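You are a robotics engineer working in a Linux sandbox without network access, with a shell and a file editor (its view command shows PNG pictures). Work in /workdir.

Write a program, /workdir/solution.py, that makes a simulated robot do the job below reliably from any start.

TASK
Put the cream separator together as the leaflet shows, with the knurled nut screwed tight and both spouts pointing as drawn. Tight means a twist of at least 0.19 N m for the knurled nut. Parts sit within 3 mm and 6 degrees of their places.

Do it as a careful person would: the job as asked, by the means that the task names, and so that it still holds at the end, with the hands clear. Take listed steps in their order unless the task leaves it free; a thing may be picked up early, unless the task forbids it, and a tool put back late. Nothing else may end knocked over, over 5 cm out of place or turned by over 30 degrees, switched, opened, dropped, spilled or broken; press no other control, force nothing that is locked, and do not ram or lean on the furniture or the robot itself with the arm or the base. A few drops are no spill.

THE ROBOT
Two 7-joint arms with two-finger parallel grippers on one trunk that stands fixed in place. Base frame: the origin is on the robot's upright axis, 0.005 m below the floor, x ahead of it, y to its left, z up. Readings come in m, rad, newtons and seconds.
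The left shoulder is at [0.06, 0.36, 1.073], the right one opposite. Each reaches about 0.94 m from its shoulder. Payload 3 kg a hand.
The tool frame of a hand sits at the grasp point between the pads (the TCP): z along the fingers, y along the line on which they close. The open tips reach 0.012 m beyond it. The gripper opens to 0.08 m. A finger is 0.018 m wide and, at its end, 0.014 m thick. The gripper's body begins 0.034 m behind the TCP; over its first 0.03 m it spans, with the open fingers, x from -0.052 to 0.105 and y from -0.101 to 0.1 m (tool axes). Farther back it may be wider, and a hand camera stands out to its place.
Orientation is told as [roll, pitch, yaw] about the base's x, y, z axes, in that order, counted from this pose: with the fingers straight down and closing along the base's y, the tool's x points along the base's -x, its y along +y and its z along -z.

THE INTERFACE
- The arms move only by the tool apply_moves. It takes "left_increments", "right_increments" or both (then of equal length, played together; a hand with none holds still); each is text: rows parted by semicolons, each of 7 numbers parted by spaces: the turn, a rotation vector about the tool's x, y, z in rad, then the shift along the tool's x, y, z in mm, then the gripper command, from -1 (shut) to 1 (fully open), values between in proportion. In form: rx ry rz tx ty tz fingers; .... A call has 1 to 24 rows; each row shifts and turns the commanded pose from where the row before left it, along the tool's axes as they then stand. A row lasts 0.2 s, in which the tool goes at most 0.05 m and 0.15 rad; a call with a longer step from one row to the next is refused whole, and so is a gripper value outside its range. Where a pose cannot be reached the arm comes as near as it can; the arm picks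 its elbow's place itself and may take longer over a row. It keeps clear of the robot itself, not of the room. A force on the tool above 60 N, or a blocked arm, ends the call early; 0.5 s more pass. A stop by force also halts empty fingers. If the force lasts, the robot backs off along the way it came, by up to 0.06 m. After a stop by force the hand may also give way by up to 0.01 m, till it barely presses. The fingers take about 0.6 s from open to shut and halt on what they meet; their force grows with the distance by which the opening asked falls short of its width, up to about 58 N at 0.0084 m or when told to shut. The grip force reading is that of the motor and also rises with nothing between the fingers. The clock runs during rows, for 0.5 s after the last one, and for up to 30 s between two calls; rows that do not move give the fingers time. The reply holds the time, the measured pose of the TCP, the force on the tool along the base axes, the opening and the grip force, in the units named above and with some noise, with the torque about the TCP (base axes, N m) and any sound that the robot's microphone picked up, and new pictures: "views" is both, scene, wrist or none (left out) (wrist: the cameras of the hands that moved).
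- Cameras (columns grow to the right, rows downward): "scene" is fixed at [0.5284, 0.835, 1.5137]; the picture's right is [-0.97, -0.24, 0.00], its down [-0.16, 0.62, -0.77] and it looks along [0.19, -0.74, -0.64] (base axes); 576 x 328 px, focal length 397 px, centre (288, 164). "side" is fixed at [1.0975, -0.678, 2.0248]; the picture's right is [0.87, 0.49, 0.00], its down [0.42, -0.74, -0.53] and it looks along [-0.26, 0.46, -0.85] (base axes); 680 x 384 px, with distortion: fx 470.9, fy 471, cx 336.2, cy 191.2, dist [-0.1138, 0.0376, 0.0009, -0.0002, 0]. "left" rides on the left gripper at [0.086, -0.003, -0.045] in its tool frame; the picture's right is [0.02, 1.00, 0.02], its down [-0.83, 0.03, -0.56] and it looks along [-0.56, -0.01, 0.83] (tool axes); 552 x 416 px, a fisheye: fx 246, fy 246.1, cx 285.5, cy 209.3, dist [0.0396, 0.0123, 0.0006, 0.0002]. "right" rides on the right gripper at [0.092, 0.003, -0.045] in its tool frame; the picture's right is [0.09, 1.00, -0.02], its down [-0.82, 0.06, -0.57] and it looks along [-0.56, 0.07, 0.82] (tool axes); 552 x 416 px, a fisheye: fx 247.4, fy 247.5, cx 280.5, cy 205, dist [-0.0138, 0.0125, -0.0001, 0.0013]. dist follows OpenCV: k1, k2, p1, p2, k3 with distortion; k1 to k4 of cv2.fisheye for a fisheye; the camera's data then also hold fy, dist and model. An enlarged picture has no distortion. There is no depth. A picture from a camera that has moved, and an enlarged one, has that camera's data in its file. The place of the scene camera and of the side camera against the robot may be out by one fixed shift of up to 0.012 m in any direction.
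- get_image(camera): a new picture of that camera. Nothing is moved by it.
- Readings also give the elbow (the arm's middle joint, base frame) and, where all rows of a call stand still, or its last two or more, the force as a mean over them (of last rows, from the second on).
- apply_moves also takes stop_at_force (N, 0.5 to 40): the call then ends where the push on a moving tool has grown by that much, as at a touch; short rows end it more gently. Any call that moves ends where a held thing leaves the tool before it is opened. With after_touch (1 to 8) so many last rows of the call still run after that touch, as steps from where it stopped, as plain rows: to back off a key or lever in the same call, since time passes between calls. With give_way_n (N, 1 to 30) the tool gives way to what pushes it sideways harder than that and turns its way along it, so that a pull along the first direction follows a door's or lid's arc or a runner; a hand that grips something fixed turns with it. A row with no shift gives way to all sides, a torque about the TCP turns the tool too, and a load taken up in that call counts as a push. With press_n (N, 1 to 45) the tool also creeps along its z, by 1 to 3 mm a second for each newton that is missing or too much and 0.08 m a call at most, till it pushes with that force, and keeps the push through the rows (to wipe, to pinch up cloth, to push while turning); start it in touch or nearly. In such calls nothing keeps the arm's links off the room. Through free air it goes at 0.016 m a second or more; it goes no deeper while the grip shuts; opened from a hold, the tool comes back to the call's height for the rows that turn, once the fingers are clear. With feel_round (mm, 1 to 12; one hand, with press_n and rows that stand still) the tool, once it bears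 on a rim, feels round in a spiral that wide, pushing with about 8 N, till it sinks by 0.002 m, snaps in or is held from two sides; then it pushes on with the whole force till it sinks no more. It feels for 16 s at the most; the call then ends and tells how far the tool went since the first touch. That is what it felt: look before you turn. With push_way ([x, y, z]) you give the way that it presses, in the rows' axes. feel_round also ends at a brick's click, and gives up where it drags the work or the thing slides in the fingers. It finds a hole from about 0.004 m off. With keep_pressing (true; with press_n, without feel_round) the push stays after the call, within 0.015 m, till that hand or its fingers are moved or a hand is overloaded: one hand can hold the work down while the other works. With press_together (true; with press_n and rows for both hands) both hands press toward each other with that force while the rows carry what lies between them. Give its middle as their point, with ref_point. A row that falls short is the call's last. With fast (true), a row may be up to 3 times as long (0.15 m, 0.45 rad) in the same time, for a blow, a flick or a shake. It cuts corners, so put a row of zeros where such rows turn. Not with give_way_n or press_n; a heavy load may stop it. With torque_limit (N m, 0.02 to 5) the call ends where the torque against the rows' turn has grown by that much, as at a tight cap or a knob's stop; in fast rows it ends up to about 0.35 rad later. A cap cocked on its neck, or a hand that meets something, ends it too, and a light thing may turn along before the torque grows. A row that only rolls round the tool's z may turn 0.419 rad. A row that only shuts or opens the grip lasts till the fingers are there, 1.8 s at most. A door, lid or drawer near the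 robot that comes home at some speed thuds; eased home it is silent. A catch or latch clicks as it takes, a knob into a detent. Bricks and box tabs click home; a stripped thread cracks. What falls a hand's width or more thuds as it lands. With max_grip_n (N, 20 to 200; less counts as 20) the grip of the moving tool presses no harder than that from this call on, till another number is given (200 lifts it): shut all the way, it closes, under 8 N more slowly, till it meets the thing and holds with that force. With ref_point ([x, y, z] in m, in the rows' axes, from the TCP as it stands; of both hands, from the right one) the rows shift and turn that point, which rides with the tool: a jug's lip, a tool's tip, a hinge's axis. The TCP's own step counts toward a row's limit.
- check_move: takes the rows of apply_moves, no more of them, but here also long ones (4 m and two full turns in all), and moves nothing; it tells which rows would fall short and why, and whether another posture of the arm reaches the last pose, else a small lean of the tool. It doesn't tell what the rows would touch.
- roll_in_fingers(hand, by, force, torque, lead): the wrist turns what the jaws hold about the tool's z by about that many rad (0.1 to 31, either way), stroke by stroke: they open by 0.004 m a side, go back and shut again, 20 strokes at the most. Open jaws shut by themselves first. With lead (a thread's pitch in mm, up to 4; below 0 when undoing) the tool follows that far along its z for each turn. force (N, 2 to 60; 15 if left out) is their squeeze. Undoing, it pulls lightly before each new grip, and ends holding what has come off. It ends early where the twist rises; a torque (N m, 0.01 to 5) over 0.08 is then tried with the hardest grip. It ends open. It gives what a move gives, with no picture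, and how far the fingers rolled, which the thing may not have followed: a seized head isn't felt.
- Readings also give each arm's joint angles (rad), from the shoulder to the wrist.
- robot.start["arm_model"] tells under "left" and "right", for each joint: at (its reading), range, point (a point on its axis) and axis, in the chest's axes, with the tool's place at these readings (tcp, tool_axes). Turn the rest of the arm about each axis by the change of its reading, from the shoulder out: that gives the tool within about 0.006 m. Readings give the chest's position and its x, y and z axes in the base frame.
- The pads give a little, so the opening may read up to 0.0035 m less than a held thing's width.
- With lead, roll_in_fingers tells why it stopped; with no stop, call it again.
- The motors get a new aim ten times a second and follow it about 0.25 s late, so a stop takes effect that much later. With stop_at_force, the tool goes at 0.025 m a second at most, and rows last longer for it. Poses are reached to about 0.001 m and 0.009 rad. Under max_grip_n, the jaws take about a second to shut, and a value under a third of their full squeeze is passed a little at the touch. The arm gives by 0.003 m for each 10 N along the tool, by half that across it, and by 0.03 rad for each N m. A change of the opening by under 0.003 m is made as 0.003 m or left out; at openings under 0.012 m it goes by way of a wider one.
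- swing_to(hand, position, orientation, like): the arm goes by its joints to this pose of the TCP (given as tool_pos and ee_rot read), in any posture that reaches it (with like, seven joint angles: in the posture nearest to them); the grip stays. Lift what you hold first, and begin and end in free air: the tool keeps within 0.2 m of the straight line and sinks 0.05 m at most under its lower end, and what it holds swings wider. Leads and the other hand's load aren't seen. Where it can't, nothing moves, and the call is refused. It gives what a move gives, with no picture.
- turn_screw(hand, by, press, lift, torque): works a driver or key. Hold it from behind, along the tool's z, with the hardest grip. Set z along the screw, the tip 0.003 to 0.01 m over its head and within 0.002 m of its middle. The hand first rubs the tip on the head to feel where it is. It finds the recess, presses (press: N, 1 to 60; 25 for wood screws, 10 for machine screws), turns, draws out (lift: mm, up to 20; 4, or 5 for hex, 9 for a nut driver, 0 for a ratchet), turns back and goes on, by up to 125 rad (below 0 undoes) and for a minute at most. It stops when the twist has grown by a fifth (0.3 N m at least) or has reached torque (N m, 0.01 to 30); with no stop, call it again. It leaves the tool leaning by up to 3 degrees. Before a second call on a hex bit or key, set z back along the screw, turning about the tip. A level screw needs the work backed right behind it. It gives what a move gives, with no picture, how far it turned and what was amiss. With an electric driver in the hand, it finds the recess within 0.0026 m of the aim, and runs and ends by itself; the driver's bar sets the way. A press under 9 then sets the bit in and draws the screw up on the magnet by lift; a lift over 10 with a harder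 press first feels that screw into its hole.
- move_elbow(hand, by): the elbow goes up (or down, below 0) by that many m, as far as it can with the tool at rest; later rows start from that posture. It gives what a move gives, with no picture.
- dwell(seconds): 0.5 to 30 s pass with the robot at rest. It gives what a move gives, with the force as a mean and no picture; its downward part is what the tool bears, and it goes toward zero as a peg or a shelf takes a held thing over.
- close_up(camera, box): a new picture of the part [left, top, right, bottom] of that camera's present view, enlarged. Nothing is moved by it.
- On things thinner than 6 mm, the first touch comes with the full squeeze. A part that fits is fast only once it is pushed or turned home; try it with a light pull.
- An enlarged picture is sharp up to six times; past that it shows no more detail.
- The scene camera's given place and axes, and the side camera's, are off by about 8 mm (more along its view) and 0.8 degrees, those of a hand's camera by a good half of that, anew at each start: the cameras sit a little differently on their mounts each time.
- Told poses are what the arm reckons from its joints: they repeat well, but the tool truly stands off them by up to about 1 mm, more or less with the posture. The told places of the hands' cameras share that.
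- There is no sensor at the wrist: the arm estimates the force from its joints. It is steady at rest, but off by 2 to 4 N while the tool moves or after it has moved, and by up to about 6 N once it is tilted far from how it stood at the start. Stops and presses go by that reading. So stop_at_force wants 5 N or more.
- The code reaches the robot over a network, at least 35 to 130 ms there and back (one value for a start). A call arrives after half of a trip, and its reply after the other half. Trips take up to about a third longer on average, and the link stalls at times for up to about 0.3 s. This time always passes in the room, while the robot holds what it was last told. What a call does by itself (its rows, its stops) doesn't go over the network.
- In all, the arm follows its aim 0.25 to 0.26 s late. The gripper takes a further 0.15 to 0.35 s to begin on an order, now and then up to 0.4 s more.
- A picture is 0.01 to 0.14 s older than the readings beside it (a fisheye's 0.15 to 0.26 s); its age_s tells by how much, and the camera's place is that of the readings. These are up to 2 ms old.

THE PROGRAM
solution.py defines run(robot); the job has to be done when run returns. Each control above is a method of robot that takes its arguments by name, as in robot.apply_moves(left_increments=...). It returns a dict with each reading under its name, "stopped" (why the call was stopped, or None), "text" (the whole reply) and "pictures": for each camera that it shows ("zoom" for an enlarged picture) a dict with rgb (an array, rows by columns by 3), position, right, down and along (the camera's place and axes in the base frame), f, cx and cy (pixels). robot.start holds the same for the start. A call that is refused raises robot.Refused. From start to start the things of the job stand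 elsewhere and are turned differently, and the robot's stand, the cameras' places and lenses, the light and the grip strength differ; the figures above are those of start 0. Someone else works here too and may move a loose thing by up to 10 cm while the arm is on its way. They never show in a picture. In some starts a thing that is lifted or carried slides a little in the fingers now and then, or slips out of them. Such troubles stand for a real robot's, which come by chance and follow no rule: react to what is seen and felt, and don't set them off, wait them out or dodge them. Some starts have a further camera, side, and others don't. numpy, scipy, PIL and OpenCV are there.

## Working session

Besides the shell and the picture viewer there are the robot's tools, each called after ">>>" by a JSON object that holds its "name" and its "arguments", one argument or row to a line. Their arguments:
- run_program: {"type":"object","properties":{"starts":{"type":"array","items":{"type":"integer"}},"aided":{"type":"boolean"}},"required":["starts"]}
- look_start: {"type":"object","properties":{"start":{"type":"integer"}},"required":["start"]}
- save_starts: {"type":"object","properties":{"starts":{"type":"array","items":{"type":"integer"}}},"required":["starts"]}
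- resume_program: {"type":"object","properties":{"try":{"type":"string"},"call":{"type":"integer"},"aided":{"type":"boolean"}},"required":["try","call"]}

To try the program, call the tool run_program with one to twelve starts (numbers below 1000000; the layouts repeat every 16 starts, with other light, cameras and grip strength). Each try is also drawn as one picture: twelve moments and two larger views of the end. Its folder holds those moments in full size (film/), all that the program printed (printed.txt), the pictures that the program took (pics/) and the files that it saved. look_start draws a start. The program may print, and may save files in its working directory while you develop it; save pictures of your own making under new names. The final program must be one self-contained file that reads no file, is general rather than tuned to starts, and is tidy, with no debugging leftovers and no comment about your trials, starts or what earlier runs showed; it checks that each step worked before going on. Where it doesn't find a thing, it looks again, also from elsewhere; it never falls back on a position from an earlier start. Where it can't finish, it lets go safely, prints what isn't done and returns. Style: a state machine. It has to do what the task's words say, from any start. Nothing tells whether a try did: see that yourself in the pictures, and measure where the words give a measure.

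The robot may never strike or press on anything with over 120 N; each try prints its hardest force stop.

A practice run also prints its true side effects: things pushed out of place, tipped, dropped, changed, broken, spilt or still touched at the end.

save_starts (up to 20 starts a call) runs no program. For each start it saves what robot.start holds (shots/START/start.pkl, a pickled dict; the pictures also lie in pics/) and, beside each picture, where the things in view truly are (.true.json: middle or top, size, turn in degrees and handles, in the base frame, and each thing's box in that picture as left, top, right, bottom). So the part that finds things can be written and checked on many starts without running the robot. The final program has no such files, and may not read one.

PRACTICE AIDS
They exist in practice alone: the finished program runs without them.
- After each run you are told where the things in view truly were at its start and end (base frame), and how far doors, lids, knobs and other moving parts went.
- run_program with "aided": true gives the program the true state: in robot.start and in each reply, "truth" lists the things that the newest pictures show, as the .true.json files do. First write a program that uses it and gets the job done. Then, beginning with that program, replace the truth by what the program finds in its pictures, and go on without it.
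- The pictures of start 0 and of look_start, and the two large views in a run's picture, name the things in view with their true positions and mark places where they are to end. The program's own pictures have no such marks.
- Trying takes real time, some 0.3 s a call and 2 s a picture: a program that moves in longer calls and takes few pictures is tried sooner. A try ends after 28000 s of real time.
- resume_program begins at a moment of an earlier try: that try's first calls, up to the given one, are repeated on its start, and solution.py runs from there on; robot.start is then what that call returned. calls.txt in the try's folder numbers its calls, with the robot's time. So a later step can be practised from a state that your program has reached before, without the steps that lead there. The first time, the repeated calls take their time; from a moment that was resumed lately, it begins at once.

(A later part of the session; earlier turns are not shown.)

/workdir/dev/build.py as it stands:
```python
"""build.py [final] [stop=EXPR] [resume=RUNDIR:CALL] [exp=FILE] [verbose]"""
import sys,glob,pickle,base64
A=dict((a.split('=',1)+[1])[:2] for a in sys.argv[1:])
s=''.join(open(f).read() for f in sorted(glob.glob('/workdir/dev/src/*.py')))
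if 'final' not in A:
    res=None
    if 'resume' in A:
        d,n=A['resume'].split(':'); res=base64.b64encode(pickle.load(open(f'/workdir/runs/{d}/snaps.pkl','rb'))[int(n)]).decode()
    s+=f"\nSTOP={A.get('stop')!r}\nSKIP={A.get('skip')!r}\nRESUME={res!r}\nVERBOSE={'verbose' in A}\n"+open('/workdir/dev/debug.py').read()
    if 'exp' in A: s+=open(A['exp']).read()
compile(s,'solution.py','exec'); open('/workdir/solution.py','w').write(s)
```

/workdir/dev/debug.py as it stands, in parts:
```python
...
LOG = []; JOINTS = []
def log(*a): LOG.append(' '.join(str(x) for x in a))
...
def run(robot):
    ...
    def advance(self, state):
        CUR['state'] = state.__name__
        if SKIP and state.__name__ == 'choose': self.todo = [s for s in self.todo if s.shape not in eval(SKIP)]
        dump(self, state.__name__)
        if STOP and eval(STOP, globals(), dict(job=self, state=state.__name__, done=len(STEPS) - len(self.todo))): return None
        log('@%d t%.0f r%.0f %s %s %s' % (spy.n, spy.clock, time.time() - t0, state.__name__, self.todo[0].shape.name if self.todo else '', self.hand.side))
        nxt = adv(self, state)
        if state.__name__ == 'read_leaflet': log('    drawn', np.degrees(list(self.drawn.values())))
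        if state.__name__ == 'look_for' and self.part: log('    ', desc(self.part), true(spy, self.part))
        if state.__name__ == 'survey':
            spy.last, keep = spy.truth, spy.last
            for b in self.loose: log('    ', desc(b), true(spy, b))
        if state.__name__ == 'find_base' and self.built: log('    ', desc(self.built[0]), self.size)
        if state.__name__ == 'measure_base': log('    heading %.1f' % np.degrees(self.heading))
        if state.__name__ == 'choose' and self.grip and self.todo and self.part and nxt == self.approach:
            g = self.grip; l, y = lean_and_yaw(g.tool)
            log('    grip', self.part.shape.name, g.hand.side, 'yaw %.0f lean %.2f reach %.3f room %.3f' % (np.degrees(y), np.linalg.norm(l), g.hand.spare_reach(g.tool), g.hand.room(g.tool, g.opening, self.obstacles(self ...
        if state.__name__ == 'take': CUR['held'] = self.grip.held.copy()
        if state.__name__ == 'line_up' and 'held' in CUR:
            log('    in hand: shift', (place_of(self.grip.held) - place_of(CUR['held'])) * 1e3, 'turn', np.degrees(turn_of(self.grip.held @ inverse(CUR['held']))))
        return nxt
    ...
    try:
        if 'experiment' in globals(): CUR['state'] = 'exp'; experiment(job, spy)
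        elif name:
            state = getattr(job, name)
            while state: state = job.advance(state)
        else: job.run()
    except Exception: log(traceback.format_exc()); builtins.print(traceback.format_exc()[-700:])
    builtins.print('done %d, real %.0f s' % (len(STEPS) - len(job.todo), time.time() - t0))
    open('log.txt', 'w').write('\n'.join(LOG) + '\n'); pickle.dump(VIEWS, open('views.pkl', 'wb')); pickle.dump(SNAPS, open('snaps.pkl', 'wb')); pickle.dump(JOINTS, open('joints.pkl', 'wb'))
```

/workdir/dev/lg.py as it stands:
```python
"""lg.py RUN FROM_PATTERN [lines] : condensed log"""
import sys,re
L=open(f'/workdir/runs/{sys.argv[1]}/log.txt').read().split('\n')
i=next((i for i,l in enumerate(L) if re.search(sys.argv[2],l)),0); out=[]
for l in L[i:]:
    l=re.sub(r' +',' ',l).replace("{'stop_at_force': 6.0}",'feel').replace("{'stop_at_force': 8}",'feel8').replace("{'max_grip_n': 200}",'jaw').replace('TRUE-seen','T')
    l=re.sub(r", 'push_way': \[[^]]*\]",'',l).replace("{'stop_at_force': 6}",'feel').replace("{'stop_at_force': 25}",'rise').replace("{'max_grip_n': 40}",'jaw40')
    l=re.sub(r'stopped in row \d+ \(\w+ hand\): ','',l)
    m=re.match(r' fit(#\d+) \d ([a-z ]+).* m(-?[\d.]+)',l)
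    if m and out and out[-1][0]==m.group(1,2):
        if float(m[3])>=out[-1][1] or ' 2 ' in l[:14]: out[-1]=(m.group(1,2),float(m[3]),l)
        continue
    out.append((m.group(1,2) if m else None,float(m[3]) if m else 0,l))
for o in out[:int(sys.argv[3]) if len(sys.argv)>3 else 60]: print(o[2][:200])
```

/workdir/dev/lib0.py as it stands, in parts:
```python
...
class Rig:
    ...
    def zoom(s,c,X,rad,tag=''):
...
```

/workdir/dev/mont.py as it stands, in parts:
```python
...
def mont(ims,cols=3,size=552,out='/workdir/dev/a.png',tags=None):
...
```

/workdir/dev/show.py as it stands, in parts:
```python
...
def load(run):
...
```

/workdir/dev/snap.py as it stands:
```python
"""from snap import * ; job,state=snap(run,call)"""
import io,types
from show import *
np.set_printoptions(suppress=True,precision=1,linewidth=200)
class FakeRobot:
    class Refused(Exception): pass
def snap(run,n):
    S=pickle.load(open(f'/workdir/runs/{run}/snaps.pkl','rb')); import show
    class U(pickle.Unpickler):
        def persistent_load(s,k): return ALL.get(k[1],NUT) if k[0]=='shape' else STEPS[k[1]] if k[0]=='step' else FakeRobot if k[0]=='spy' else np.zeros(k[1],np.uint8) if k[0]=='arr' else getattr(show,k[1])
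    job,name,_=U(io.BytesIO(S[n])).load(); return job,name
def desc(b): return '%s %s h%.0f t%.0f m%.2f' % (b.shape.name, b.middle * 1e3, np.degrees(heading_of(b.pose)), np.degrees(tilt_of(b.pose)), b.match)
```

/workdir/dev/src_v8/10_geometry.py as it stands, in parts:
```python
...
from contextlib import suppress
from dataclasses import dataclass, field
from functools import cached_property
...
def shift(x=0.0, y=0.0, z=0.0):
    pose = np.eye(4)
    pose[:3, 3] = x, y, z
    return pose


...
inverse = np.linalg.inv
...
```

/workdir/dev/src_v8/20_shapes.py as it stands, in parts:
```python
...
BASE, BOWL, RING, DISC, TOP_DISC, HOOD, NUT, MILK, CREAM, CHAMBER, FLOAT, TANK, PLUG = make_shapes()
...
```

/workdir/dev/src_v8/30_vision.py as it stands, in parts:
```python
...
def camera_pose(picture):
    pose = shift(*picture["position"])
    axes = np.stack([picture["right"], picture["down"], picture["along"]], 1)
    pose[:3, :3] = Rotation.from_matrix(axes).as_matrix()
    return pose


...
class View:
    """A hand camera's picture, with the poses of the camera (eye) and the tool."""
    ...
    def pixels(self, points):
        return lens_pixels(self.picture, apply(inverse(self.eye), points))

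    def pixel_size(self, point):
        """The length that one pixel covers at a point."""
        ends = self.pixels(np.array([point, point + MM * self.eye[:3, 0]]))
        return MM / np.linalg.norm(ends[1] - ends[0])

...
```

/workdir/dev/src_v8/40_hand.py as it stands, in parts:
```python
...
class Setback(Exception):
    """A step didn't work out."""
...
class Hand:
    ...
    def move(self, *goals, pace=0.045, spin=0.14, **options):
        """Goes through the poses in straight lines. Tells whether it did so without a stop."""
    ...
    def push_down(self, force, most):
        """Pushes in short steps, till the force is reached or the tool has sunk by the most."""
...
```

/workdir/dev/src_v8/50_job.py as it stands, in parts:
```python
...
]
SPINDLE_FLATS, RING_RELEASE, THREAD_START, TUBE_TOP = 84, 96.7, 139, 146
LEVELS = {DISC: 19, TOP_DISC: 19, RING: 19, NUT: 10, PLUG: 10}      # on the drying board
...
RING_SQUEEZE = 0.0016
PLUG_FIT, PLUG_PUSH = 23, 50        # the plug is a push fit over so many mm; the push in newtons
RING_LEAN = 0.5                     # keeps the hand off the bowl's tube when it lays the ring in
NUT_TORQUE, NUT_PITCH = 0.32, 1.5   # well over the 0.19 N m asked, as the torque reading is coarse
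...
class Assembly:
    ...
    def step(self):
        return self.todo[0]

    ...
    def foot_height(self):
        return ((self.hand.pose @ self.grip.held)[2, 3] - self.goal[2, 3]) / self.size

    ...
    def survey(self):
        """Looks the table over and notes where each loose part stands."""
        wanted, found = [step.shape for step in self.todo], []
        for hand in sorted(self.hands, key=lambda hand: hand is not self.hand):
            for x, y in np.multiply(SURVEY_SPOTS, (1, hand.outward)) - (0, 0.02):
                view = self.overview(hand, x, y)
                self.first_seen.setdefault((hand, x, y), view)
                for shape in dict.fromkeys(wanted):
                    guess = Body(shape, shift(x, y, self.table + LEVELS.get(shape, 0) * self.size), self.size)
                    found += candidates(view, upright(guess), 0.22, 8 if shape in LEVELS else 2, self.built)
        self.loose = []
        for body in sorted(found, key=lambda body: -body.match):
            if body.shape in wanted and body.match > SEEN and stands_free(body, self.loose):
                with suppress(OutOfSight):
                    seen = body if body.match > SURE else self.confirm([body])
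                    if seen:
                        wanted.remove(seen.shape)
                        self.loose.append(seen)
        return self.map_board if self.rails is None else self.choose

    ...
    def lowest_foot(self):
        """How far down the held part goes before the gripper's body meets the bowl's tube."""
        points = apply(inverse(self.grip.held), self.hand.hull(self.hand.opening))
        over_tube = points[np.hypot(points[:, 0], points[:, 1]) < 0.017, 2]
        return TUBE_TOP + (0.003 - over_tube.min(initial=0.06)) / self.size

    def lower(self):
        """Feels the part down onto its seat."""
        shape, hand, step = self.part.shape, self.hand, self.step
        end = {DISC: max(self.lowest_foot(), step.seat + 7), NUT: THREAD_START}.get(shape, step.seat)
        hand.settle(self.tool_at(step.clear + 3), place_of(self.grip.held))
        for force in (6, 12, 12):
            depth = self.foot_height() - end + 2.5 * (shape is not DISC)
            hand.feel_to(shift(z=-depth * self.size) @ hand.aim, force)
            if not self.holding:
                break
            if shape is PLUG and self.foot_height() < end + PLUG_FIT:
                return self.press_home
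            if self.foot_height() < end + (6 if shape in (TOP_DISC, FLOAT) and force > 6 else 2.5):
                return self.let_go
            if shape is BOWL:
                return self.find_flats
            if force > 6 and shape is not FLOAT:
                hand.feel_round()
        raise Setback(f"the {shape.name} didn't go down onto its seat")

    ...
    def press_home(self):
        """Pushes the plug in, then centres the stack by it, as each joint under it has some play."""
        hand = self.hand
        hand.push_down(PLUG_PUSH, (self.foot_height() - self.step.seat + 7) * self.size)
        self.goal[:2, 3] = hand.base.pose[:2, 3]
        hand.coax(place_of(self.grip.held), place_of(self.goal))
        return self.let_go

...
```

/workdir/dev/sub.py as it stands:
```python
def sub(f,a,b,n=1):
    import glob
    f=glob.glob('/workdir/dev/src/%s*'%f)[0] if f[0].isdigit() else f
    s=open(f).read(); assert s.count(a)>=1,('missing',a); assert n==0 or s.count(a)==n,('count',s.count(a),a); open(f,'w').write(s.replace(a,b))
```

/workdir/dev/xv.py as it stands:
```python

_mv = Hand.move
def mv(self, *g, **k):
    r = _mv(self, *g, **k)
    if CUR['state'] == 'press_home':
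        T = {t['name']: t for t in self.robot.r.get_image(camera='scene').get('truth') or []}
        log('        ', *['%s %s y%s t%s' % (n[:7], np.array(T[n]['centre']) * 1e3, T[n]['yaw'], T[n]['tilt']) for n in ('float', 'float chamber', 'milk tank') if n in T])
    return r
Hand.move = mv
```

```bash
cd /workdir/dev; sed -n 2,68p ../runs/060_start59/log.txt | sed 's/  */ /g; s/{} //; s/ o 0.*//' | paste - - | cut -c1-200
```

```text
 #420 [ 709.1 37.5 1047.6] F [0.2, -1.2, 4.3] Tz -0.02	 float [710. 41. 929.] y-97.0 t0 float c [708. 38. 923.] y-85.0 t0 milk ta [709. 38. 982.] y-86.0 t0
 #421 [ 709. 37.4 1047.6] F [0.1, -1.4, 7.0] Tz -0.02	 float [709. 41. 929.] y-97.0 t0 float c [708. 38. 923.] y-85.0 t0 milk ta [708. 38. 982.] y-86.0 t0
 #422 [ 709.5 37.4 1046.9] F [-0.2, -0.7, 9.4] Tz -0.05	 float [711. 41. 929.] y-100.0 t0 float c [710. 38. 923.] y-88.0 t0 milk ta [709. 38. 982.] y-85.0 t0
 #423 [ 709.5 37.4 1046.9] F [-1.3, -1.3, 12.0] Tz -0.05	 float [711. 41. 929.] y-100.0 t0 float c [710. 38. 923.] y-88.0 t0 milk ta [709. 38. 982.] y-85.0 t0
 #424 [ 709.5 37.3 1046.9] F [-1.1, -1.1, 14.5] Tz -0.08	 float [711. 41. 929.] y-100.0 t0 float c [710. 38. 923.] y-88.0 t0 milk ta [709. 38. 982.] y-85.0 t0
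 #425 [ 709.5 37.3 1046.9] F [-1.7, -1.5, 17.5] Tz -0.07	 float [711. 41. 929.] y-100.0 t0 float c [710. 38. 923.] y-88.0 t0 milk ta [709. 38. 982.] y-85.0 t0
 #426 [ 709.5 37.3 1046.9] F [-2.3, -1.5, 20.5] Tz -0.06	 float [711. 41. 929.] y-100.0 t0 float c [710. 38. 923.] y-88.0 t0 milk ta [709. 38. 982.] y-85.0 t0
 #427 [ 709.6 37.2 1046.9] F [-2.6, -1.8, 23.4] Tz -0.06	 float [711. 41. 929.] y-100.0 t0 float c [710. 38. 923.] y-88.0 t0 milk ta [709. 38. 982.] y-85.0 t0
 #428 [ 709.7 37.4 1046.8] F [-2.8, -3.1, 26.3] Tz -0.05	 float [711. 41. 929.] y-100.0 t0 float c [710. 38. 923.] y-88.0 t0 milk ta [709. 38. 982.] y-85.0 t0
 #429 [ 710. 37.5 1046.4] F [-3.2, -2.1, 28.6] Tz -0.08	 float [711. 41. 929.] y-100.0 t0 float c [710. 38. 923.] y-88.0 t0 milk ta [709. 38. 982.] y-85.0 t0
 #430 [ 709.9 38. 1041.1] F [0.2, -0.2, 24.2] Tz 0.0	 float [711. 41. 929.] y-100.0 t0 float c [710. 38. 923.] y-88.0 t0 milk ta [709. 38. 982.] y-85.0 t0
 #431 [ 710. 38. 1041.1] F [-1.8, -1.9, 27.7] Tz -0.06	 float [711. 41. 929.] y-100.0 t0 float c [710. 38. 923.] y-88.0 t0 milk ta [709. 38. 982.] y-85.0 t0
 #432 [ 709.8 37.8 1041.1] F [-0.9, -1.3, 30.8] Tz -0.05	 float [711. 41. 929.] y-100.0 t0 float c [710. 38. 923.] y-88.0 t0 milk ta [709. 38. 982.] y-85.0 t0
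 #433 [ 709.7 37.7 1041. ] F [-2.6, -1.3, 34.3] Tz -0.11	 float [711. 41. 929.] y-100.0 t0 float c [710. 38. 923.] y-88.0 t0 milk ta [709. 38. 982.] y-85.0 t0
 #434 [ 710. 38.1 1040.9] F [-4.1, -3.9, 36.9] Tz -0.13	 float [711. 41. 929.] y-100.0 t0 float c [710. 38. 923.] y-88.0 t0 milk ta [709. 38. 982.] y-85.0 t0
 #435 [ 710. 37.7 1039.9] F [-2.7, -2.2, 35.4] Tz -0.12	 float [711. 41. 929.] y-100.0 t0 float c [710. 38. 923.] y-88.0 t0 milk ta [709. 38. 982.] y-85.0 t0
 #436 [ 710. 38. 1036.1] F [-3.4, -1.6, 36.6] Tz -0.18	 float [711. 41. 929.] y-100.0 t0 float c [710. 38. 923.] y-88.0 t0 milk ta [709. 38. 982.] y-85.0 t0
 #437 [ 710. 38.1 1035.6] F [-3.8, -2.8, 38.5] Tz -0.19	 float [711. 41. 929.] y-100.0 t0 float c [710. 38. 923.] y-88.0 t0 milk ta [709. 38. 982.] y-85.0 t0
 #438 [ 710.1 37.9 1034.3] F [-3.6, -2.8, 38.7] Tz -0.17	 float [711. 41. 929.] y-100.0 t0 float c [710. 38. 923.] y-88.0 t0 milk ta [709. 38. 982.] y-85.0 t0
 #439 [ 710.1 37.7 1031.5] F [-4.0, -2.1, 38.7] Tz -0.12	 float [711. 41. 929.] y-100.0 t0 float c [710. 38. 923.] y-88.0 t0 milk ta [709. 38. 982.] y-85.0 t0
 #440 [ 710.2 37.9 1030.2] F [-3.5, -3.3, 38.3] Tz -0.11	 float [711. 41. 929.] y-100.0 t0 float c [710. 38. 923.] y-88.0 t0 milk ta [709. 38. 982.] y-85.0 t0
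 #441 [ 710.1 38. 1027.6] F [-3.8, -3.2, 38.4] Tz -0.14	 float [711. 41. 929.] y-100.0 t0 float c [710. 38. 923.] y-88.0 t0 milk ta [709. 38. 982.] y-85.0 t0
 #442 [ 710.2 38. 1026.6] F [-4.4, -3.1, 40.9] Tz -0.09	 float [711. 41. 929.] y-100.0 t0 float c [710. 38. 923.] y-88.0 t0 milk ta [709. 38. 982.] y-85.0 t0
 #443 [ 710.1 38.1 1026.6] F [-4.9, -3.4, 43.8] Tz -0.09	 float [711. 41. 929.] y-100.0 t0 float c [710. 38. 923.] y-88.0 t0 milk ta [709. 38. 982.] y-85.0 t0
 #444 [ 710.1 38.1 1026.6] F [-5.6, -3.7, 46.9] Tz -0.1	 float [711. 41. 929.] y-100.0 t0 float c [710. 38. 923.] y-88.0 t0 milk ta [709. 38. 982.] y-85.0 t0
 #445 [ 710.1 38.2 1026.6] F [-6.3, -2.3, 49.6] Tz -0.11	 float [711. 41. 929.] y-100.0 t0 float c [710. 38. 923.] y-88.0 t0 milk ta [709. 38. 982.] y-85.0 t0
 #446 [ 710.1 38.2 1026.5] F [-6.9, -4.1, 52.6] Tz -0.08	 float [711. 41. 929.] y-100.0 t0 float c [710. 38. 923.] y-88.0 t0 milk ta [709. 38. 982.] y-85.0 t0
 #447 [ 710.1 38.3 1026.5] F [-3.2, -0.9, 28.4] Tz -0.13	 float [711. 41. 929.] y-100.0 t0 float c [710. 38. 923.] y-88.0 t0 milk ta [709. 38. 982.] y-85.0 t0
 #448 [ 710.1 38.3 1026.5] F [-0.9, 0.0, 16.7] Tz -0.15	 float [711. 41. 929.] y-100.0 t0 float c [710. 38. 923.] y-88.0 t0 milk ta [709. 38. 982.] y-85.0 t0
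 #449 [ 710.1 38.3 1026.5] F [1.2, 1.0, 9.3] Tz -0.15	 float [711. 41. 929.] y-100.0 t0 float c [710. 38. 923.] y-88.0 t0 milk ta [709. 38. 982.] y-85.0 t0
 #450 [ 709.8 38. 1026.5] F [-0.9, -0.9, 6.0] Tz -0.12	 float [711. 41. 929.] y-100.0 t0 float c [710. 38. 923.] y-88.0 t0 milk ta [709. 38. 982.] y-85.0 t0
 #451 [ 710. 38.2 1026.5] F [-0.1, 0.5, 3.4] Tz -0.12	 float [711. 41. 929.] y-100.0 t0 float c [710. 38. 923.] y-88.0 t0 milk ta [709. 38. 982.] y-85.0 t0
 #452 [ 707.9 37.5 1026.3] F [1.4, -0.3, 1.3] Tz -0.04	 float [709. 41. 929.] y-100.0 t0 float c [709. 37. 923.] y-88.0 t0 milk ta [707. 37. 982.] y-85.0 t0
 #453 [ 706.9 37.4 1026.5] F [1.9, -0.1, 0.1] Tz -0.07	
```

```bash
cd /workdir/dev; sed -i "s/CUR\['state'\] == 'press_home'/CUR['state'] in ('lower',)/" xv.py; python3 build.py resume=059_start59:413 verbose exp=xv.py "stop=state=='press_home'"; sed -n 410,422p ../runs/059_start59/calls.txt
```

```text
410 820.8 s apply_moves
411 826.5 s apply_moves
412 827.1 s close_up
413 828.0 s close_up
414 829.7 s apply_moves
415 831.1 s apply_moves
416 832.4 s apply_moves
417 833.8 s apply_moves
418 835.1 s apply_moves
419 839.5 s apply_moves
420 840.5 s apply_moves
421 841.5 s apply_moves
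422 842.4 s apply_moves
```

>>> {"name": "resume_program", "arguments": {
  "try": "059_start59",
  "call": 413,
  "aided": true
}}

```text
start 59: the program ran to its end; ended at 839 s after 12 calls; force stops 0; side effects: sep plug is still touched; picture: runs/061_start59/film.png
truly, at the start (base frame, m): bowl bottom middle [0.583, 0.01, 0.788], turned -79.0 degrees; rubber ring middle [0.696, -0.185, 0.771]; cone disc middle [0.605, -0.123, 0.778], turned 12.0 degrees; cone disc middle [0.621, -0.2, 0.778], turned -150.0 degrees; cone disc middle [0.638, -0.278, 0.778], turned -97.0 degrees; cone disc middle [0.654, -0.355, 0.778], turned -159.0 degrees; top disc middle [0.679, -0.107, 0.784], turned -101.0 degrees; bowl hood middle [0.856, -0.012, 0.775], turned -115.0 degrees; milk spout middle [0.906, -0.162, 0.777], turned 70.0 degrees; cream spout middle [0.59, 0.382, 0.768], turned -55.0 degrees; float chamber middle [0.781, 0.198, 0.773], turned -78.0 degrees; float middle [0.576, 0.116, 0.765], turned -118.0 degrees; milk tank middle [0.787, 0.418, 0.79], turned -61.0 degrees; tap plug middle [0.72, -0.361, 0.803], turned -67.0 degrees; knurled nut middle [0.711, -0.277, 0.766], turned -138.0 degrees; drying board middle [0.667, -0.231, 0.769], turned -78.0 degrees
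truly, at the end (base frame, m): bowl bottom middle [0.708, 0.036, 0.864], turned -32.0 degrees; rubber ring middle [0.709, 0.036, 0.835]; cone disc middle [0.707, 0.036, 0.845], turned 25.0 degrees; cone disc middle [0.707, 0.036, 0.849], turned -155.0 degrees; cone disc middle [0.707, 0.037, 0.855], turned -80.0 degrees; cone disc middle [0.707, 0.036, 0.86], turned -128.0 degrees; top disc middle [0.707, 0.036, 0.871], turned -98.0 degrees; bowl hood middle [0.707, 0.036, 0.865], turned -115.0 degrees; milk spout middle [0.687, 0.066, 0.846], turned 126.0 degrees; cream spout middle [0.694, 0.004, 0.886], turned -116.0 degrees; float chamber middle [0.71, 0.036, 0.923], turned -91.0 degrees; float middle [0.71, 0.035, 0.929], turned -113.0 degrees; milk tank middle [0.709, 0.036, 0.982], turned -87.0 degrees; tap plug middle [0.709, 0.037, 1.01], turned -85.0 degrees; knurled nut middle [0.708, 0.036, 0.897], turned 43.0 degrees; drying board middle [0.667, -0.231, 0.769], turned -78.0 degrees
done 14, real 19 s
```

```bash
cd /workdir/dev; sed -n 2,68p ../runs/061_start59/log.txt | sed 's/  */ /g; s/{} //; s/ o 0.*//' | paste - - | cut -c1-220; cat > t27.py <<'E'
import glob,pickle,numpy as np,sys,re
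np.set_printoptions(precision=1,suppress=True)
for f in sorted(glob.glob('/workdir/runs/%s*/views.pkl'%sys.argv[1])):
    V=pickle.load(open(f,'rb')); Y={}
    for r in V:
        T={t['name']:t for t in r['truth']}
        if r['part'] and r['part'][0]=='tap plug' and r['state'] in('check','line_up'):
            Y[r['state']]=np.array([T[n]['yaw'] if n in T else np.nan for n in('milk spout','cream spout','float chamber','float','milk tank')])
    if len(Y)==2: print(f.split('/')[3],Y['check']-Y['line_up'],end='; ')
E
python3 t27.py '0[45]'
```

```text
 #414 [ 707.7 36.1 1109.1] F [-1.4, 1.4, -0.6] Tz -0.1	 float [710. 35. 929.] y-113.0 t0 float c [710. 36. 923.] y-91.0 t0 milk ta [709. 36. 982.] y-87.0 t0
 #415 [ 708.8 37.1 1108.7] F [-1.0, 0.8, -0.5] Tz -0.11	 float [710. 35. 929.] y-113.0 t0 float c [710. 36. 923.] y-91.0 t0 milk ta [709. 36. 982.] y-87.0 t0
 #416 [ 709.6 36.3 1109.8] F [-0.8, -0.4, -0.4] Tz -0.19	 float [710. 35. 929.] y-113.0 t0 float c [710. 36. 923.] y-91.0 t0 milk ta [709. 36. 982.] y-87.0 t0
 #417 [ 710.1 36.5 1109. ] F [-0.8, 0.4, 0.1] Tz -0.05	 float [710. 35. 929.] y-113.0 t0 float c [710. 36. 923.] y-91.0 t0 milk ta [709. 36. 982.] y-87.0 t0
 #418 [ 709.4 36.5 1108.8] F [0.0, 0.8, -0.5] Tz -0.01	 float [710. 35. 929.] y-113.0 t0 float c [710. 36. 923.] y-91.0 t0 milk ta [709. 36. 982.] y-87.0 t0
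 #419 {'stop_at_force': 6} [ 709.1 37.3 1047.9] F [0.7, -0.6, 0.8] Tz -0.25	 float [710. 35. 929.] y-113.0 t0 float c [710. 36. 923.] y-91.0 t0 milk ta [709. 36. 982.] y-87.0 t0
047_start27 [ 0. -1. -5. -3.  3.]; 047_start28 [0. 0. 0. 0. 0.]; 047_start32 [0. 0. 0. 0. 0.]; 047_start33 [0. 0. 1. 0. 0.]; 047_start35 [0. 0. 1. 1. 0.]; 047_start36 [0. 0. 0. 0. 0.]; 047_start37 [0. 0. 0. 0. 0.]; 047_start38 [-1. -1.  2.  1.  0.]; 051_start29 [0. 0. 0. 0. 0.]; 052_start30 [0. 0. 0. 0. 0.]; 052_start31 [0. 0. 0. 0. 0.]; 052_start34 [ 0.  9. 10. 10. 30.]; 052_start38 [0. 0. 1. 0. 0.]; 052_start39 [0. 0. 0. 0. 0.]; 052_start40 [0. 0. 0. 0. 0.]; 052_start41 [0. 0. 0. 0. 1.]; 052_start42 [0. 0. 0. 0. 0.]; 056_start50 [ 0.  0.  0.  0. 29.]; 056_start51 [ 0.  1.  1.  1. 59.]; 056_start52 [0. 0. 1. 0. 0.]; 056_start53 [0. 0. 0. 0. 0.]; 056_start54 [ 0.  0.  0. -1.  0.]; 059_start55 [0. 0. 1. 0. 0.]; 059_start57 [ 0.  0.  0. -1.  0.]; 059_start58 [0. 0. 0. 0. 0.]; 059_start59 [ 2.  4.  6. 16.  1.]; 059_start60 [0. 0. 0. 0. 0.]; 059_start62 [0. 0. 0. 0. 0.]; 059_start63 [ 0.  0.  0.  0. -1.]; 059_start64 [0. 0. 0. 0. 0.]; 059_start65 [0. 0. 0. 0. 1.]; 059_start66 [ 0.  0.  0.  0. 29.]; 059_start67 [0. 0. 0. 0. 0.]; 
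```

```bash
cd /workdir/dev; for r in 052_start34 047_start27 047_start38; do python3 lg.py $r 'line_up tap plug' 14 | cut -c1-150; done; grep -h -B1 'press_home' ../runs/05[269]*/log.txt | grep '#' | sed 's/  */ /g' | awk '{print $7,$8,$9,$10,$12,$NF}' | tr '\n' ';'
```

```text
@472 t970 r1108 line_up tap plug right
 fit#473 1 tap plug [ 712.8 100. 1052.9] h70.0 t0.4 m0.66 T [-0.1 0. 0.2] yaw 69.0 tilt 0 z [1.053, 1.141]
 fit#474 1 milk tank [713.2 99.7 941.7] h-35.8 t0.0 m0.73 T [-0.2 0.3 -0.5] yaw -113.0 tilt 0 z [0.941, 1.025]
 in hand: shift [-0.9 0.5 -0.3] turn [-0.5 -0.1 -0.5]
@474 t970 r1112 lower tap plug right
 #478 feel [ 713.5 99.5 1046.3] F [0.6, 1.2, 1.8] Tz 0.04 o 0.0129 50.1 touch
@478 t980 r1123 press_home tap plug right
@512 t1005 r1231 let_go tap plug right
 #513 jaw [ 714.4 100.9 1025.9] F [0.5, 1.4, 1.0] Tz 0.18 o 0.025 0.1 
 #514 rise [ 713.7 100.7 1075.8] F [0.1, 0.4, -0.5] Tz 0.13 o 0.025 0.1 
@514 t1009 r1235 check tap plug right
 fit#516 1 tap plug [714.1 99.8 945. ] h68.7 t1.5 m0.78 T [-0.6 0.2 1.2] yaw 69.0 tilt 1 z [0.945, 1.034]
 fit#518 2 tap plug [714. 99.9 945.7] h68.6 t0.7 m0.75 T [-0.3 0.7 0.4] yaw 69.0 tilt 1 z [0.945, 1.034]
 fit#520 1 tap plug [714. 99.9 945. ] h68.5 t1.1 m0.77 T [-0.6 0.5 1.1] yaw 69.0 tilt 1 z [0.945, 1.034]
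@386 t732 r965 line_up tap plug right
 fit#387 1 tap plug [ 707.8 36.4 1052.9] h94.2 t0.3 m0.71 T [ 0.1 -0.2 -0.2] yaw -86.0 tilt 0 z [1.053, 1.139]
 fit#388 1 milk tank [708.5 38.2 941.7] h-25.6 t0.0 m0.70 T [-0.5 -1.2 -0.9] yaw -87.0 tilt 0 z [0.941, 1.024]
 in hand: shift [-0.3 0.2 0. ] turn [ 0. -0. 0.1]
@388 t732 r969 lower tap plug right
 #394 feel [ 708.5 37.2 1034.8] F [-0.5, -0.1, -2.2] Tz 0.25 o 0.0125 33.4 touch
@394 t743 r981 press_home tap plug right
 #395 {'press_n': 30} [ 709.4 37.7 1026.6] F [-2.9, 0.6, 29.6] Tz 0.2 o 0.0125 33.5 
@395 t746 r987 let_go tap plug right
 #396 jaw [ 709.8 37.8 1026. ] F [-1.0, -0.4, 2.7] Tz 0.14 o 0.0247 0.1 
 #397 rise [ 709.7 37. 1056.5] F [-0.7, -0.6, -0.3] Tz -0.23 o 0.0247 0.0 
@397 t750 r991 check tap plug right
 fit#399 1 tap plug [710.4 37.8 945.5] h94.6 t0.3 m0.77 T [-0.2 -0.9 0.2] yaw -86.0 tilt 0 z [0.945, 1.032]
@399 t751 r994 choose right
@438 t862 r1441 line_up tap plug right
 fit#439 1 tap plug [ 746.1 -3. 1012.1] h92.2 t0.2 m0.77 T [0. 0.1 0.1] yaw -88.0 tilt 0 z [1.012, 1.088]
 fit#440 1 milk tank [745.1 -3. 916.9] h-27.9 t0.0 m0.50 T [-0.1 -0. 0.1] yaw -126.0 tilt 0 z [0.917, 0.989]
 in hand: shift [ 0.3 -0. -0.2] turn [ 0.2 -0.3 -0.3]
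@440 t862 r1444 lower tap plug right
 #443 feel [ 745.3 -2.8 1013.1] F [0.6, -0.7, -0.2] Tz 0.08 o 0.0103 36.6 touch
 #444 {'stop_at_force': 12} [ 744.9 -2.9 1012.9] F [0.8, -0.3, -1.4] Tz 0.07 o 0.0103 36.4 touch
 #445 {'press_n': 10, 'feel_round': 3} [ 745.1 -0.5 1008.7] F [-2.4, -1.5, 9.3] Tz -0.17 o 0.0103 36.6 the right tool went since the first touch: [0.0
 #446 {'stop_at_force': 12} [ 745.1 -0.8 1007.6] F [-1.1, -0.6, 0.6] Tz -0.21 o 0.0103 36.7 touch
@446 t889 r1563 press_home tap plug right
 #447 {'press_n': 30} [ 745.5 -0.3 1007.4] F [-5.0, -3.8, 30.4] Tz -0.15 o 0.0103 37.5 
 #448 {'press_n': 44} [745.4 -0.1 993.9] F [-8.3, -4.2, 43.4] Tz 0.01 o 0.0103 37.1 
@448 t894 r1584 let_go tap plug right
 #449 jaw [746.2 0.1 993.8] F [-0.5, -1.0, -0.4] Tz -0.01 o 0.0233 0.0 
998.8] F [-1.6, 0.3, Tz 38.1;1031.4] F [1.1, 0.7, Tz touch;1046.3] F [0.6, 1.2, Tz touch;1012.7] F [0.6, -1.5, Tz touch;1017. ] F [0.7, -0.3] touch;1045.6] F [0.2, 0.4, Tz touch;1018.4] F [-0.8, -3.1, Tz touch;1035. ] F [-1.0, 0.4] touch;1049.1] F [0.4, 0.6, Tz touch;1020.2] F [-1.8, 0.1, Tz touch;F [0.2, -1.3, 3.0] 0.07 touch;1012.4] F [1.1, 0.9, Tz touch;1012.1] F [3.7, 1.0, Tz touch;1015.7] F [-1.1, 0.3, Tz touch;1018.8] F [1.6, -1.2, Tz touch;1033.8] F [-0.8, -0.5, Tz touch;1047.7] F [0.7, -0.9, Tz touch;1020. ] F [-0.3, 0.4] touch;1015.4] F [-0.1, -0.1, Tz touch;1018.8] F [-0.9, 0.4, Tz 30.6;1027.1] F [-0.1, 0.1, Tz touch;1047.3] F [0.4, -1.2, Tz touch;1050.6] F [-0.9, -1.5, Tz touch;1018.9] F [0.4, -0.1, Tz touch;
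```

```bash
cd /workdir/dev; cat > xv2.py <<'E'

def experiment(job, spy):
    def tr(tag):
        T = {t['name']: t for t in spy.r.get_image(camera='scene').get('truth') or []}
        log('        ', tag, *['%s %s y%s t%s' % (n[:7], np.array(T[n]['centre']) * 1e3, T[n]['yaw'], T[n]['tilt']) for n in ('cream spout', 'float', 'float chamber', 'milk tank', 'tap plug') if n in T])
    h = job.hand
    tr('0'); spy.dwell(seconds=2); tr('dwell')
    for i in range(6):
        h.move(shift(z=-0.001) @ h.aim); tr(i)
E
python3 build.py resume=059_start59:419 verbose exp=xv2.py
```

```text
(no output)
```

>>> {"name": "resume_program", "arguments": {
  "try": "059_start59",
  "call": 419,
  "aided": true
}}

```text
start 59: the program ran to its end; ended at 847 s after 15 calls; force stops 0; side effects: sep plug is still touched; picture: runs/062_start59/film.png
truly, at the start (base frame, m): bowl bottom middle [0.583, 0.01, 0.788], turned -79.0 degrees; rubber ring middle [0.696, -0.185, 0.771]; cone disc middle [0.605, -0.123, 0.778], turned 12.0 degrees; cone disc middle [0.621, -0.2, 0.778], turned -150.0 degrees; cone disc middle [0.638, -0.278, 0.778], turned -97.0 degrees; cone disc middle [0.654, -0.355, 0.778], turned -159.0 degrees; top disc middle [0.679, -0.107, 0.784], turned -101.0 degrees; bowl hood middle [0.856, -0.012, 0.775], turned -115.0 degrees; milk spout middle [0.906, -0.162, 0.777], turned 70.0 degrees; cream spout middle [0.59, 0.382, 0.768], turned -55.0 degrees; float chamber middle [0.781, 0.198, 0.773], turned -78.0 degrees; float middle [0.576, 0.116, 0.765], turned -118.0 degrees; milk tank middle [0.787, 0.418, 0.79], turned -61.0 degrees; tap plug middle [0.72, -0.361, 0.803], turned -67.0 degrees; knurled nut middle [0.711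, -0.277, 0.766], turned -138.0 degrees; drying board middle [0.667, -0.231, 0.769], turned -78.0 degrees
truly, at the end (base frame, m): milk spout middle [0.686, 0.065, 0.846], turned 128.0 degrees; cream spout middle [0.695, 0.005, 0.886], turned -112.0 degrees; float chamber middle [0.709, 0.039, 0.923], turned -87.0 degrees; milk tank middle [0.708, 0.037, 0.982], turned -86.0 degrees; tap plug middle [0.709, 0.037, 1.009], turned -85.0 degrees; drying board middle [0.667, -0.231, 0.769], turned -78.0 degrees; leaflet middle [1.066, 0.206, 0.875], turned -84.0 degrees
done 14, real 46 s
```

```bash
cd /workdir/dev; cat ../runs/062_start59/log.txt | sed 's/  */ /g; s/{} //; s/ o 0.*//' | cut -c1-220
```

```text
 0 cream s [694. 4. 886.] y-112.0 t0 float c [708. 38. 923.] y-85.0 t0 milk ta [709. 38. 982.] y-86.0 t0 tap plu [ 709. 37. 1010.] y-85.0 t0
 dwell cream s [695. 5. 886.] y-112.0 t0 float c [709. 39. 923.] y-87.0 t0 milk ta [709. 38. 982.] y-86.0 t0 tap plu [ 709. 37. 1009.] y-85.0 t0
 #421 [ 709.3 37.4 1047.5] F [0.9, -1.3, 1.9] Tz 0.01
 0 cream s [695. 5. 886.] y-112.0 t0 float c [709. 39. 923.] y-87.0 t0 milk ta [709. 38. 982.] y-86.0 t0 tap plu [ 709. 37. 1009.] y-85.0 t0
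 #422 [ 709.1 37.3 1047.4] F [0.8, -1.0, 4.1] Tz 0.02
 1 cream s [695. 5. 886.] y-112.0 t0 float c [709. 39. 923.] y-87.0 t0 milk ta [708. 38. 982.] y-86.0 t0 tap plu [ 709. 37. 1009.] y-85.0 t0
 #423 [ 709.1 37.3 1047.4] F [0.4, -1.2, 5.6] Tz 0.01
 2 cream s [695. 5. 886.] y-112.0 t0 float c [709. 39. 923.] y-87.0 t0 milk ta [708. 37. 982.] y-86.0 t0 tap plu [ 709. 37. 1009.] y-85.0 t0
 #424 [ 709. 37.2 1047.3] F [1.0, -1.1, 5.9] Tz -0.02
 3 cream s [694. 5. 886.] y-112.0 t0 float c [709. 39. 923.] y-87.0 t0 milk ta [708. 37. 982.] y-86.0 t0 tap plu [ 709. 37. 1009.] y-85.0 t0
 #425 [ 709.3 37.2 1047.3] F [0.5, -1.2, 9.0] Tz 0.03
 4 cream s [695. 5. 886.] y-112.0 t0 float c [709. 39. 923.] y-87.0 t0 milk ta [708. 37. 982.] y-86.0 t0 tap plu [ 709. 37. 1009.] y-85.0 t0
 #426 [ 709.2 37.1 1047.3] F [0.7, -1.4, 8.5] Tz 0.04
 5 cream s [695. 5. 886.] y-112.0 t0 float c [709. 39. 923.] y-87.0 t0 milk ta [708. 37. 982.] y-86.0 t0 tap plu [ 709. 37. 1009.] y-85.0 t0
```

```bash
cd /workdir/dev; cat > p4.py <<'E'
from sub import sub
sub('50','''        end = {DISC: max(self.lowest_foot(), step.seat + 7), NUT: THREAD_START}.get(shape, step.seat)
''','''        end = {DISC: max(self.lowest_foot(), step.seat + 7), NUT: THREAD_START,
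               PLUG: PLUG_ENTERED}.get(shape, step.seat)
''')
sub('50','2.5 * (shape is not DISC)','2.5 * (shape not in (DISC, PLUG))')
sub('50','''            if shape is PLUG and self.foot_height() < end + PLUG_FIT:
                return self.press_home
''','')
sub('50','''else 2.5):
                return self.let_go
''','''else 2.5):
                return self.press_home if shape is PLUG else self.let_go
''')
sub('50','''SPINDLE_FLATS, RING_RELEASE, THREAD_START, TUBE_TOP = 84, 96.7, 139, 146''','''SPINDLE_FLATS, RING_RELEASE, THREAD_START, TUBE_TOP, PLUG_ENTERED = 84, 96.7, 139, 146, 209.5''')
sub('50','''PLUG_FIT, PLUG_PUSH = 23, 50        # the plug is a push fit over so many mm; the push in newtons
''','''PLUG_PUSH = 50                      # newtons, as the plug is a push fit
''')
sub('50','''        hand.push_down(PLUG_PUSH, (self.foot_height() - self.step.seat + 7) * self.size)
''','''        hand.move(shift(z=-0.016) @ hand.aim, pace=0.004)   # in one go: a halt at the mouth rattles the stack
        hand.push_down(PLUG_PUSH, (self.foot_height() - self.step.seat + 7) * self.size)
        if self.foot_height() > PLUG_ENTERED:
            raise Setback("the tap plug didn't go into its socket")
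''')
sub('50','''self.first_seen.setdefault((hand, x, y), view)''','''self.first_seen.setdefault((hand, x, y), deepcopy(view))''')
sub('10','''from dataclasses''','''from copy import deepcopy
from dataclasses''')
sub('debug.py',"log('@%d t%.0f r%.0f %s %s %s' % (spy.n, spy.clock, time.time() - t0,","open('log.txt', 'w').write('\\n'.join(LOG) + '\\n'); import resource\n        log('@%d t%.0f r%.0f/%dMB %s %s %s' % (spy.n, spy.clock, time.time() - t0, resource.getrusage(0).ru_maxrss / 1e3,")
E
python3 p4.py; python3 -c "
import cv2,glob
for f in sorted(glob.glob('/workdir/runs/059_start61/pics/*.png'))[-3:]: print(f,cv2.imread(f).shape)"; python3 build.py 'stop=job.setbacks>=2'
```

```text
/workdir/runs/059_start61/pics/410_zoom.png (552, 552, 3)
/workdir/runs/059_start61/pics/412_zoom.png (552, 552, 3)
/workdir/runs/059_start61/pics/414_zoom.png (552, 552, 3)
```

>>> {"name": "run_program", "arguments": {
  "starts": [61],
  "aided": true
}}

```text
start 61: the program ran to its end; ended at 1041 s after 525 calls; force stops 0; side effects: none; picture: runs/063_start61/film.png
truly, at the start (base frame, m): bowl bottom middle [0.832, -0.195, 0.784], turned -113.0 degrees; rubber ring middle [0.643, -0.306, 0.767]; cone disc middle [0.589, -0.217, 0.774], turned 134.0 degrees; cone disc middle [0.573, -0.291, 0.774], turned -57.0 degrees; cone disc middle [0.557, -0.364, 0.774], turned -20.0 degrees; cone disc middle [0.542, -0.438, 0.774], turned 21.0 degrees; top disc middle [0.66, -0.232, 0.78], turned 90.0 degrees; bowl hood middle [0.581, -0.034, 0.772], turned -114.0 degrees; milk spout middle [0.677, 0.244, 0.773], turned -108.0 degrees; cream spout middle [0.847, -0.361, 0.765], turned 99.0 degrees; float chamber middle [0.826, 0.019, 0.77], turned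 -72.0 degrees; float middle [0.675, 0.011, 0.762], turned -101.0 degrees; milk tank middle [0.883, 0.248, 0.786], turned -95.0 degrees; tap plug middle [0.597, -0.439, 0.798], turned -40.0 degrees; knurled nut middle [0.612, -0.362, 0.763], turned -90.0 degrees; drying board middle [0.601, -0.335, 0.765], turned -102.0 degrees
truly, at the end (base frame, m): rubber ring middle [0.707, -0.088, 0.829]; cone disc middle [0.706, -0.087, 0.838], turned 150.0 degrees; cone disc middle [0.706, -0.087, 0.842], turned -30.0 degrees; cone disc middle [0.706, -0.087, 0.846], turned 30.0 degrees; cone disc middle [0.706, -0.087, 0.851], turned 90.0 degrees; top disc middle [0.706, -0.087, 0.862], turned 90.0 degrees; bowl hood middle [0.705, -0.087, 0.855], turned -126.0 degrees; milk spout middle [0.693, -0.056, 0.839], turned 113.0 degrees; cream spout middle [0.685, -0.114, 0.878], turned -129.0 degrees; float chamber middle [0.705, -0.088, 0.913], turned -76.0 degrees; float middle [0.707, -0.088, 0.918], turned -109.0 degrees; milk tank middle [0.704, -0.088, 0.969], turned -116.0 degrees; tap plug middle [0.705, -0.087, 0.975], turned -97.0 degrees; knurled nut middle [0.706, -0.087, 0.888], turned -132.0 degrees
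check: the rubber ring isn't seen on its seat
done 15, real 1476 s
```

View /workdir/runs/059_start61/film.png

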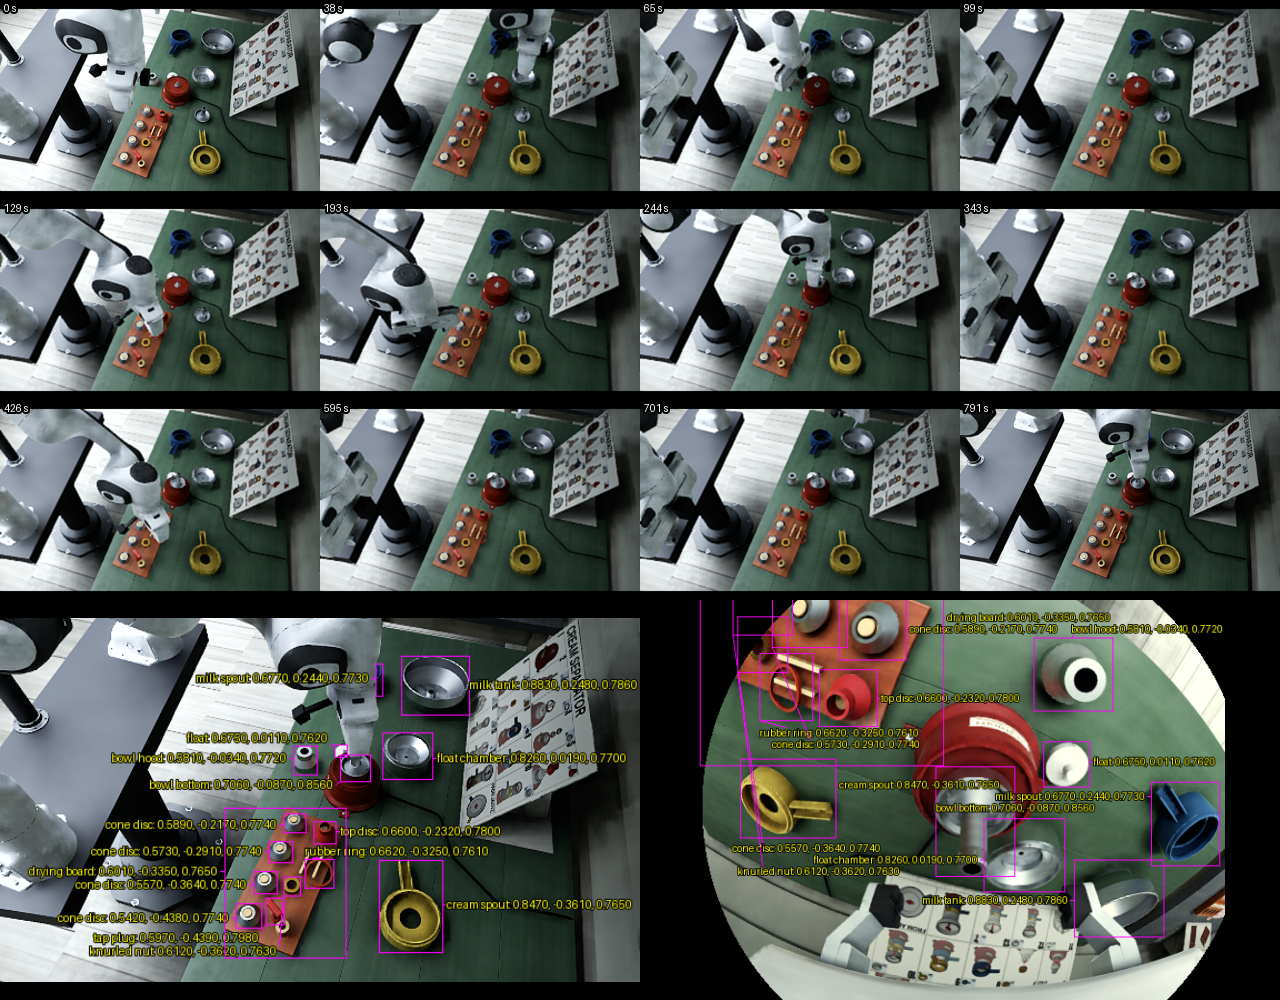

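```bash
cd /workdir/dev; grep '^@' ../runs/063_start61/log.txt | awk '{split($3,a,"/"); if(a[2]!=p) printf "%s %s %s; ",$1,a[2],$4; p=a[2]}'; echo; python3 lg.py 063_start61 'take rubber' 26 | cut -c1-170; python3 lg.py 063_start61 'lower tap' 9; free -m | head -2; cat /sys/fs/cgroup/memory.max /sys/fs/cgroup/memory.events 2>/dev/null
```

```text
@0 89MB find_base; @3 175MB measure_base; @21 325MB read_leaflet; 
@136 t283 r262/325MB take rubber ring right
 #139 feel8 [ 655.2 -330.6 778.4] F [-4.5, 0.5, 4.8] Tz 0.27 o 0.0163 0.3 
 #140 jaw [ 656. -331.4 778. ] F [-2.2, 0.6, 4.2] Tz 0.15 o 0.002 0.1 
 #141 rise [ 654.6 -331.3 806.1] F [-2.7, 0.3, -0.9] Tz -0.04 o 0.002 0.5 
@141 t291 r287/325MB carry rubber ring right
@142 t294 r296/325MB lay_ring rubber ring right
 #145 feel [ 730.9 -108.8 854.6] F [-5.0, -0.4, 1.8] Tz 0.06 o 0.0015 2.4 
 #151 jaw [ 729.9 -109.7 853.1] F [-3.9, 1.4, -0.1] Tz -0.02 o 0.0073 0.1 
@152 t310 r339/325MB check rubber ring right
 fit#154 1 rubber ring [706.3 -86.5 822. ] h32.7 t8.5 m0.43 T [ 73.4 -92.5 -75.8] yaw None tilt None z 0.749
 fit#156 2 rubber ring [706.1 -87.3 826.6] h23.0 t0.6 m0.19 T [ 73.9 -91.7 -80.4] yaw None tilt None z 0.749
 fit#158 1 rubber ring [705.3 -88.4 824.1] h35.2 t6.2 m0.41 T [ 74.5 -90.5 -77.9] yaw None tilt None z 0.749
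PRINT check: the rubber ring isn't seen on its seat
@158 t320 r350/325MB recover rubber ring right
 #160 rise [ 682.9 -86.6 1015.4] F [-2.2, 0.6, 0.6] Tz -0.01 o 0.0795 0.0 
@160 t326 r353/325MB look_for rubber ring right
 fit#162 1 rubber ring [705.7 -93.4 826. ] h29.9 t7.9 m0.30 T [ 74.1 -85.7 -79.8] yaw None tilt None z 0.749
 fit#164 1 rubber ring [705.7 -86.5 823.1] h24.4 t3.2 m0.47 T [ 74.2 -92.6 -76.9] yaw None tilt None z 0.749
 fit#166 1 rubber ring [706.8 -88.3 823.4] h32.9 t5.0 m0.41 T [ 73.1 -90.7 -77.2] yaw None tilt None z 0.749
 locate#172 1 first 0.81 rubber ring [ 780.5 -178.4 745.9] h-1.5 t1.5 m0.55 T [-0.4 -0.6 0.3] yaw None tilt None z 0.749
 rubber ring [ 780.5 -178.4 745.9] h-1.5 t1.5 m0.55 T [-0.4 -0.6 0.3] yaw None tilt None z 0.749
@172 t346 r374/325MB choose rubber ring right
 grip rubber ring right yaw 168 lean 0.03 reach 0.064 room 0.011
@172 t346 r374/325MB approach rubber ring right
 fit#175 1 rubber ring [ 779.7 -178.7 745.3] h-1.5 t1.5 m0.43 T [ 0.3 -0.4 0.9] yaw None tilt None z 0.749
 fit#177 2 rubber ring [ 780.5 -178.6 746.1] h-1.5 t1.5 m0.36 T [-0.4 -0.4 0. ] yaw None tilt None z 0.749
@490 t996 r1330/325MB lower tap plug right
 #496 feel [ 708.9 -89.8 1033.9] F [-2.5, 0.0, 1.8] Tz 0.07 o 0.012 35.6 
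@496 t1007 r1341/325MB press_home tap plug right
@520 t1028 r1462/325MB let_go tap plug right
 #521 jaw [ 705.8 -88.4 1000.4] F [0.2, 0.2, 0.1] Tz 0.06 o 0.024 0.1 
 #522 rise [ 705.3 -87.8 1047.5] F [-1.6, 1.9, 0.1] Tz -0.09 o 0.024 0.1 
@522 t1033 r1470/325MB check tap plug right
 fit#524 1 tap plug [705.6 -87.7 933.2] h83.2 t1.1 m0.76 T [-0.9 -0. 0.5] yaw -97.0 tilt 0 z [0.934, 1.017]
@524 t1034 r1472/325MB choose right
               total        used        free      shared  buff/cache   available
Mem:            3984         373        3615          13         234        3611
```

```bash
cd /workdir/dev; cat > t28.py <<'E'
from snap import *
job,_=snap('063_start61',160); h=job.hands[0]
fs=sorted(glob.glob('/workdir/runs/059_start61/pics/*zoom.json'),key=lambda f:int(os.path.basename(f).split('_')[0]))
def V(f):
    j=json.load(open(f)); p={k:(np.array(v) if isinstance(v,list) else v) for k,v in j.items()}; p['rgb']=cv2.imread(f[:-4]+'png')[...,::-1].copy()
    return View(p,camera_pose(p)@inverse(h.told_mount),h.mount,0.08)
C=np.array([[0.662,-0.325,0.761]])
if __name__=='__main__':
    ims=[];tags=[]
    for f in fs:
        n=int(os.path.basename(f).split('_')[0])
        if n<130: continue
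        v=V(f); px=v.pixels(C)[0]
        if np.linalg.norm(px-276)<200 and v.pixel_size(C[0])<0.0004: ims.append(v.picture['rgb'][::-1,::-1,::-1].copy()); tags.append(str(n))
    print(tags); mont(ims[:12],4,330,tags=tags[:12])
E
python3 t28.py
```

```text
['158', '197', '200', '224', '226', '229', '231', '244', '246', '248', '251', '278', '280', '282', '287', '289', '313', '315', '317', '319', '332', '334', '336', '338', '368', '384', '386', '388', '391', '397', '399']
```

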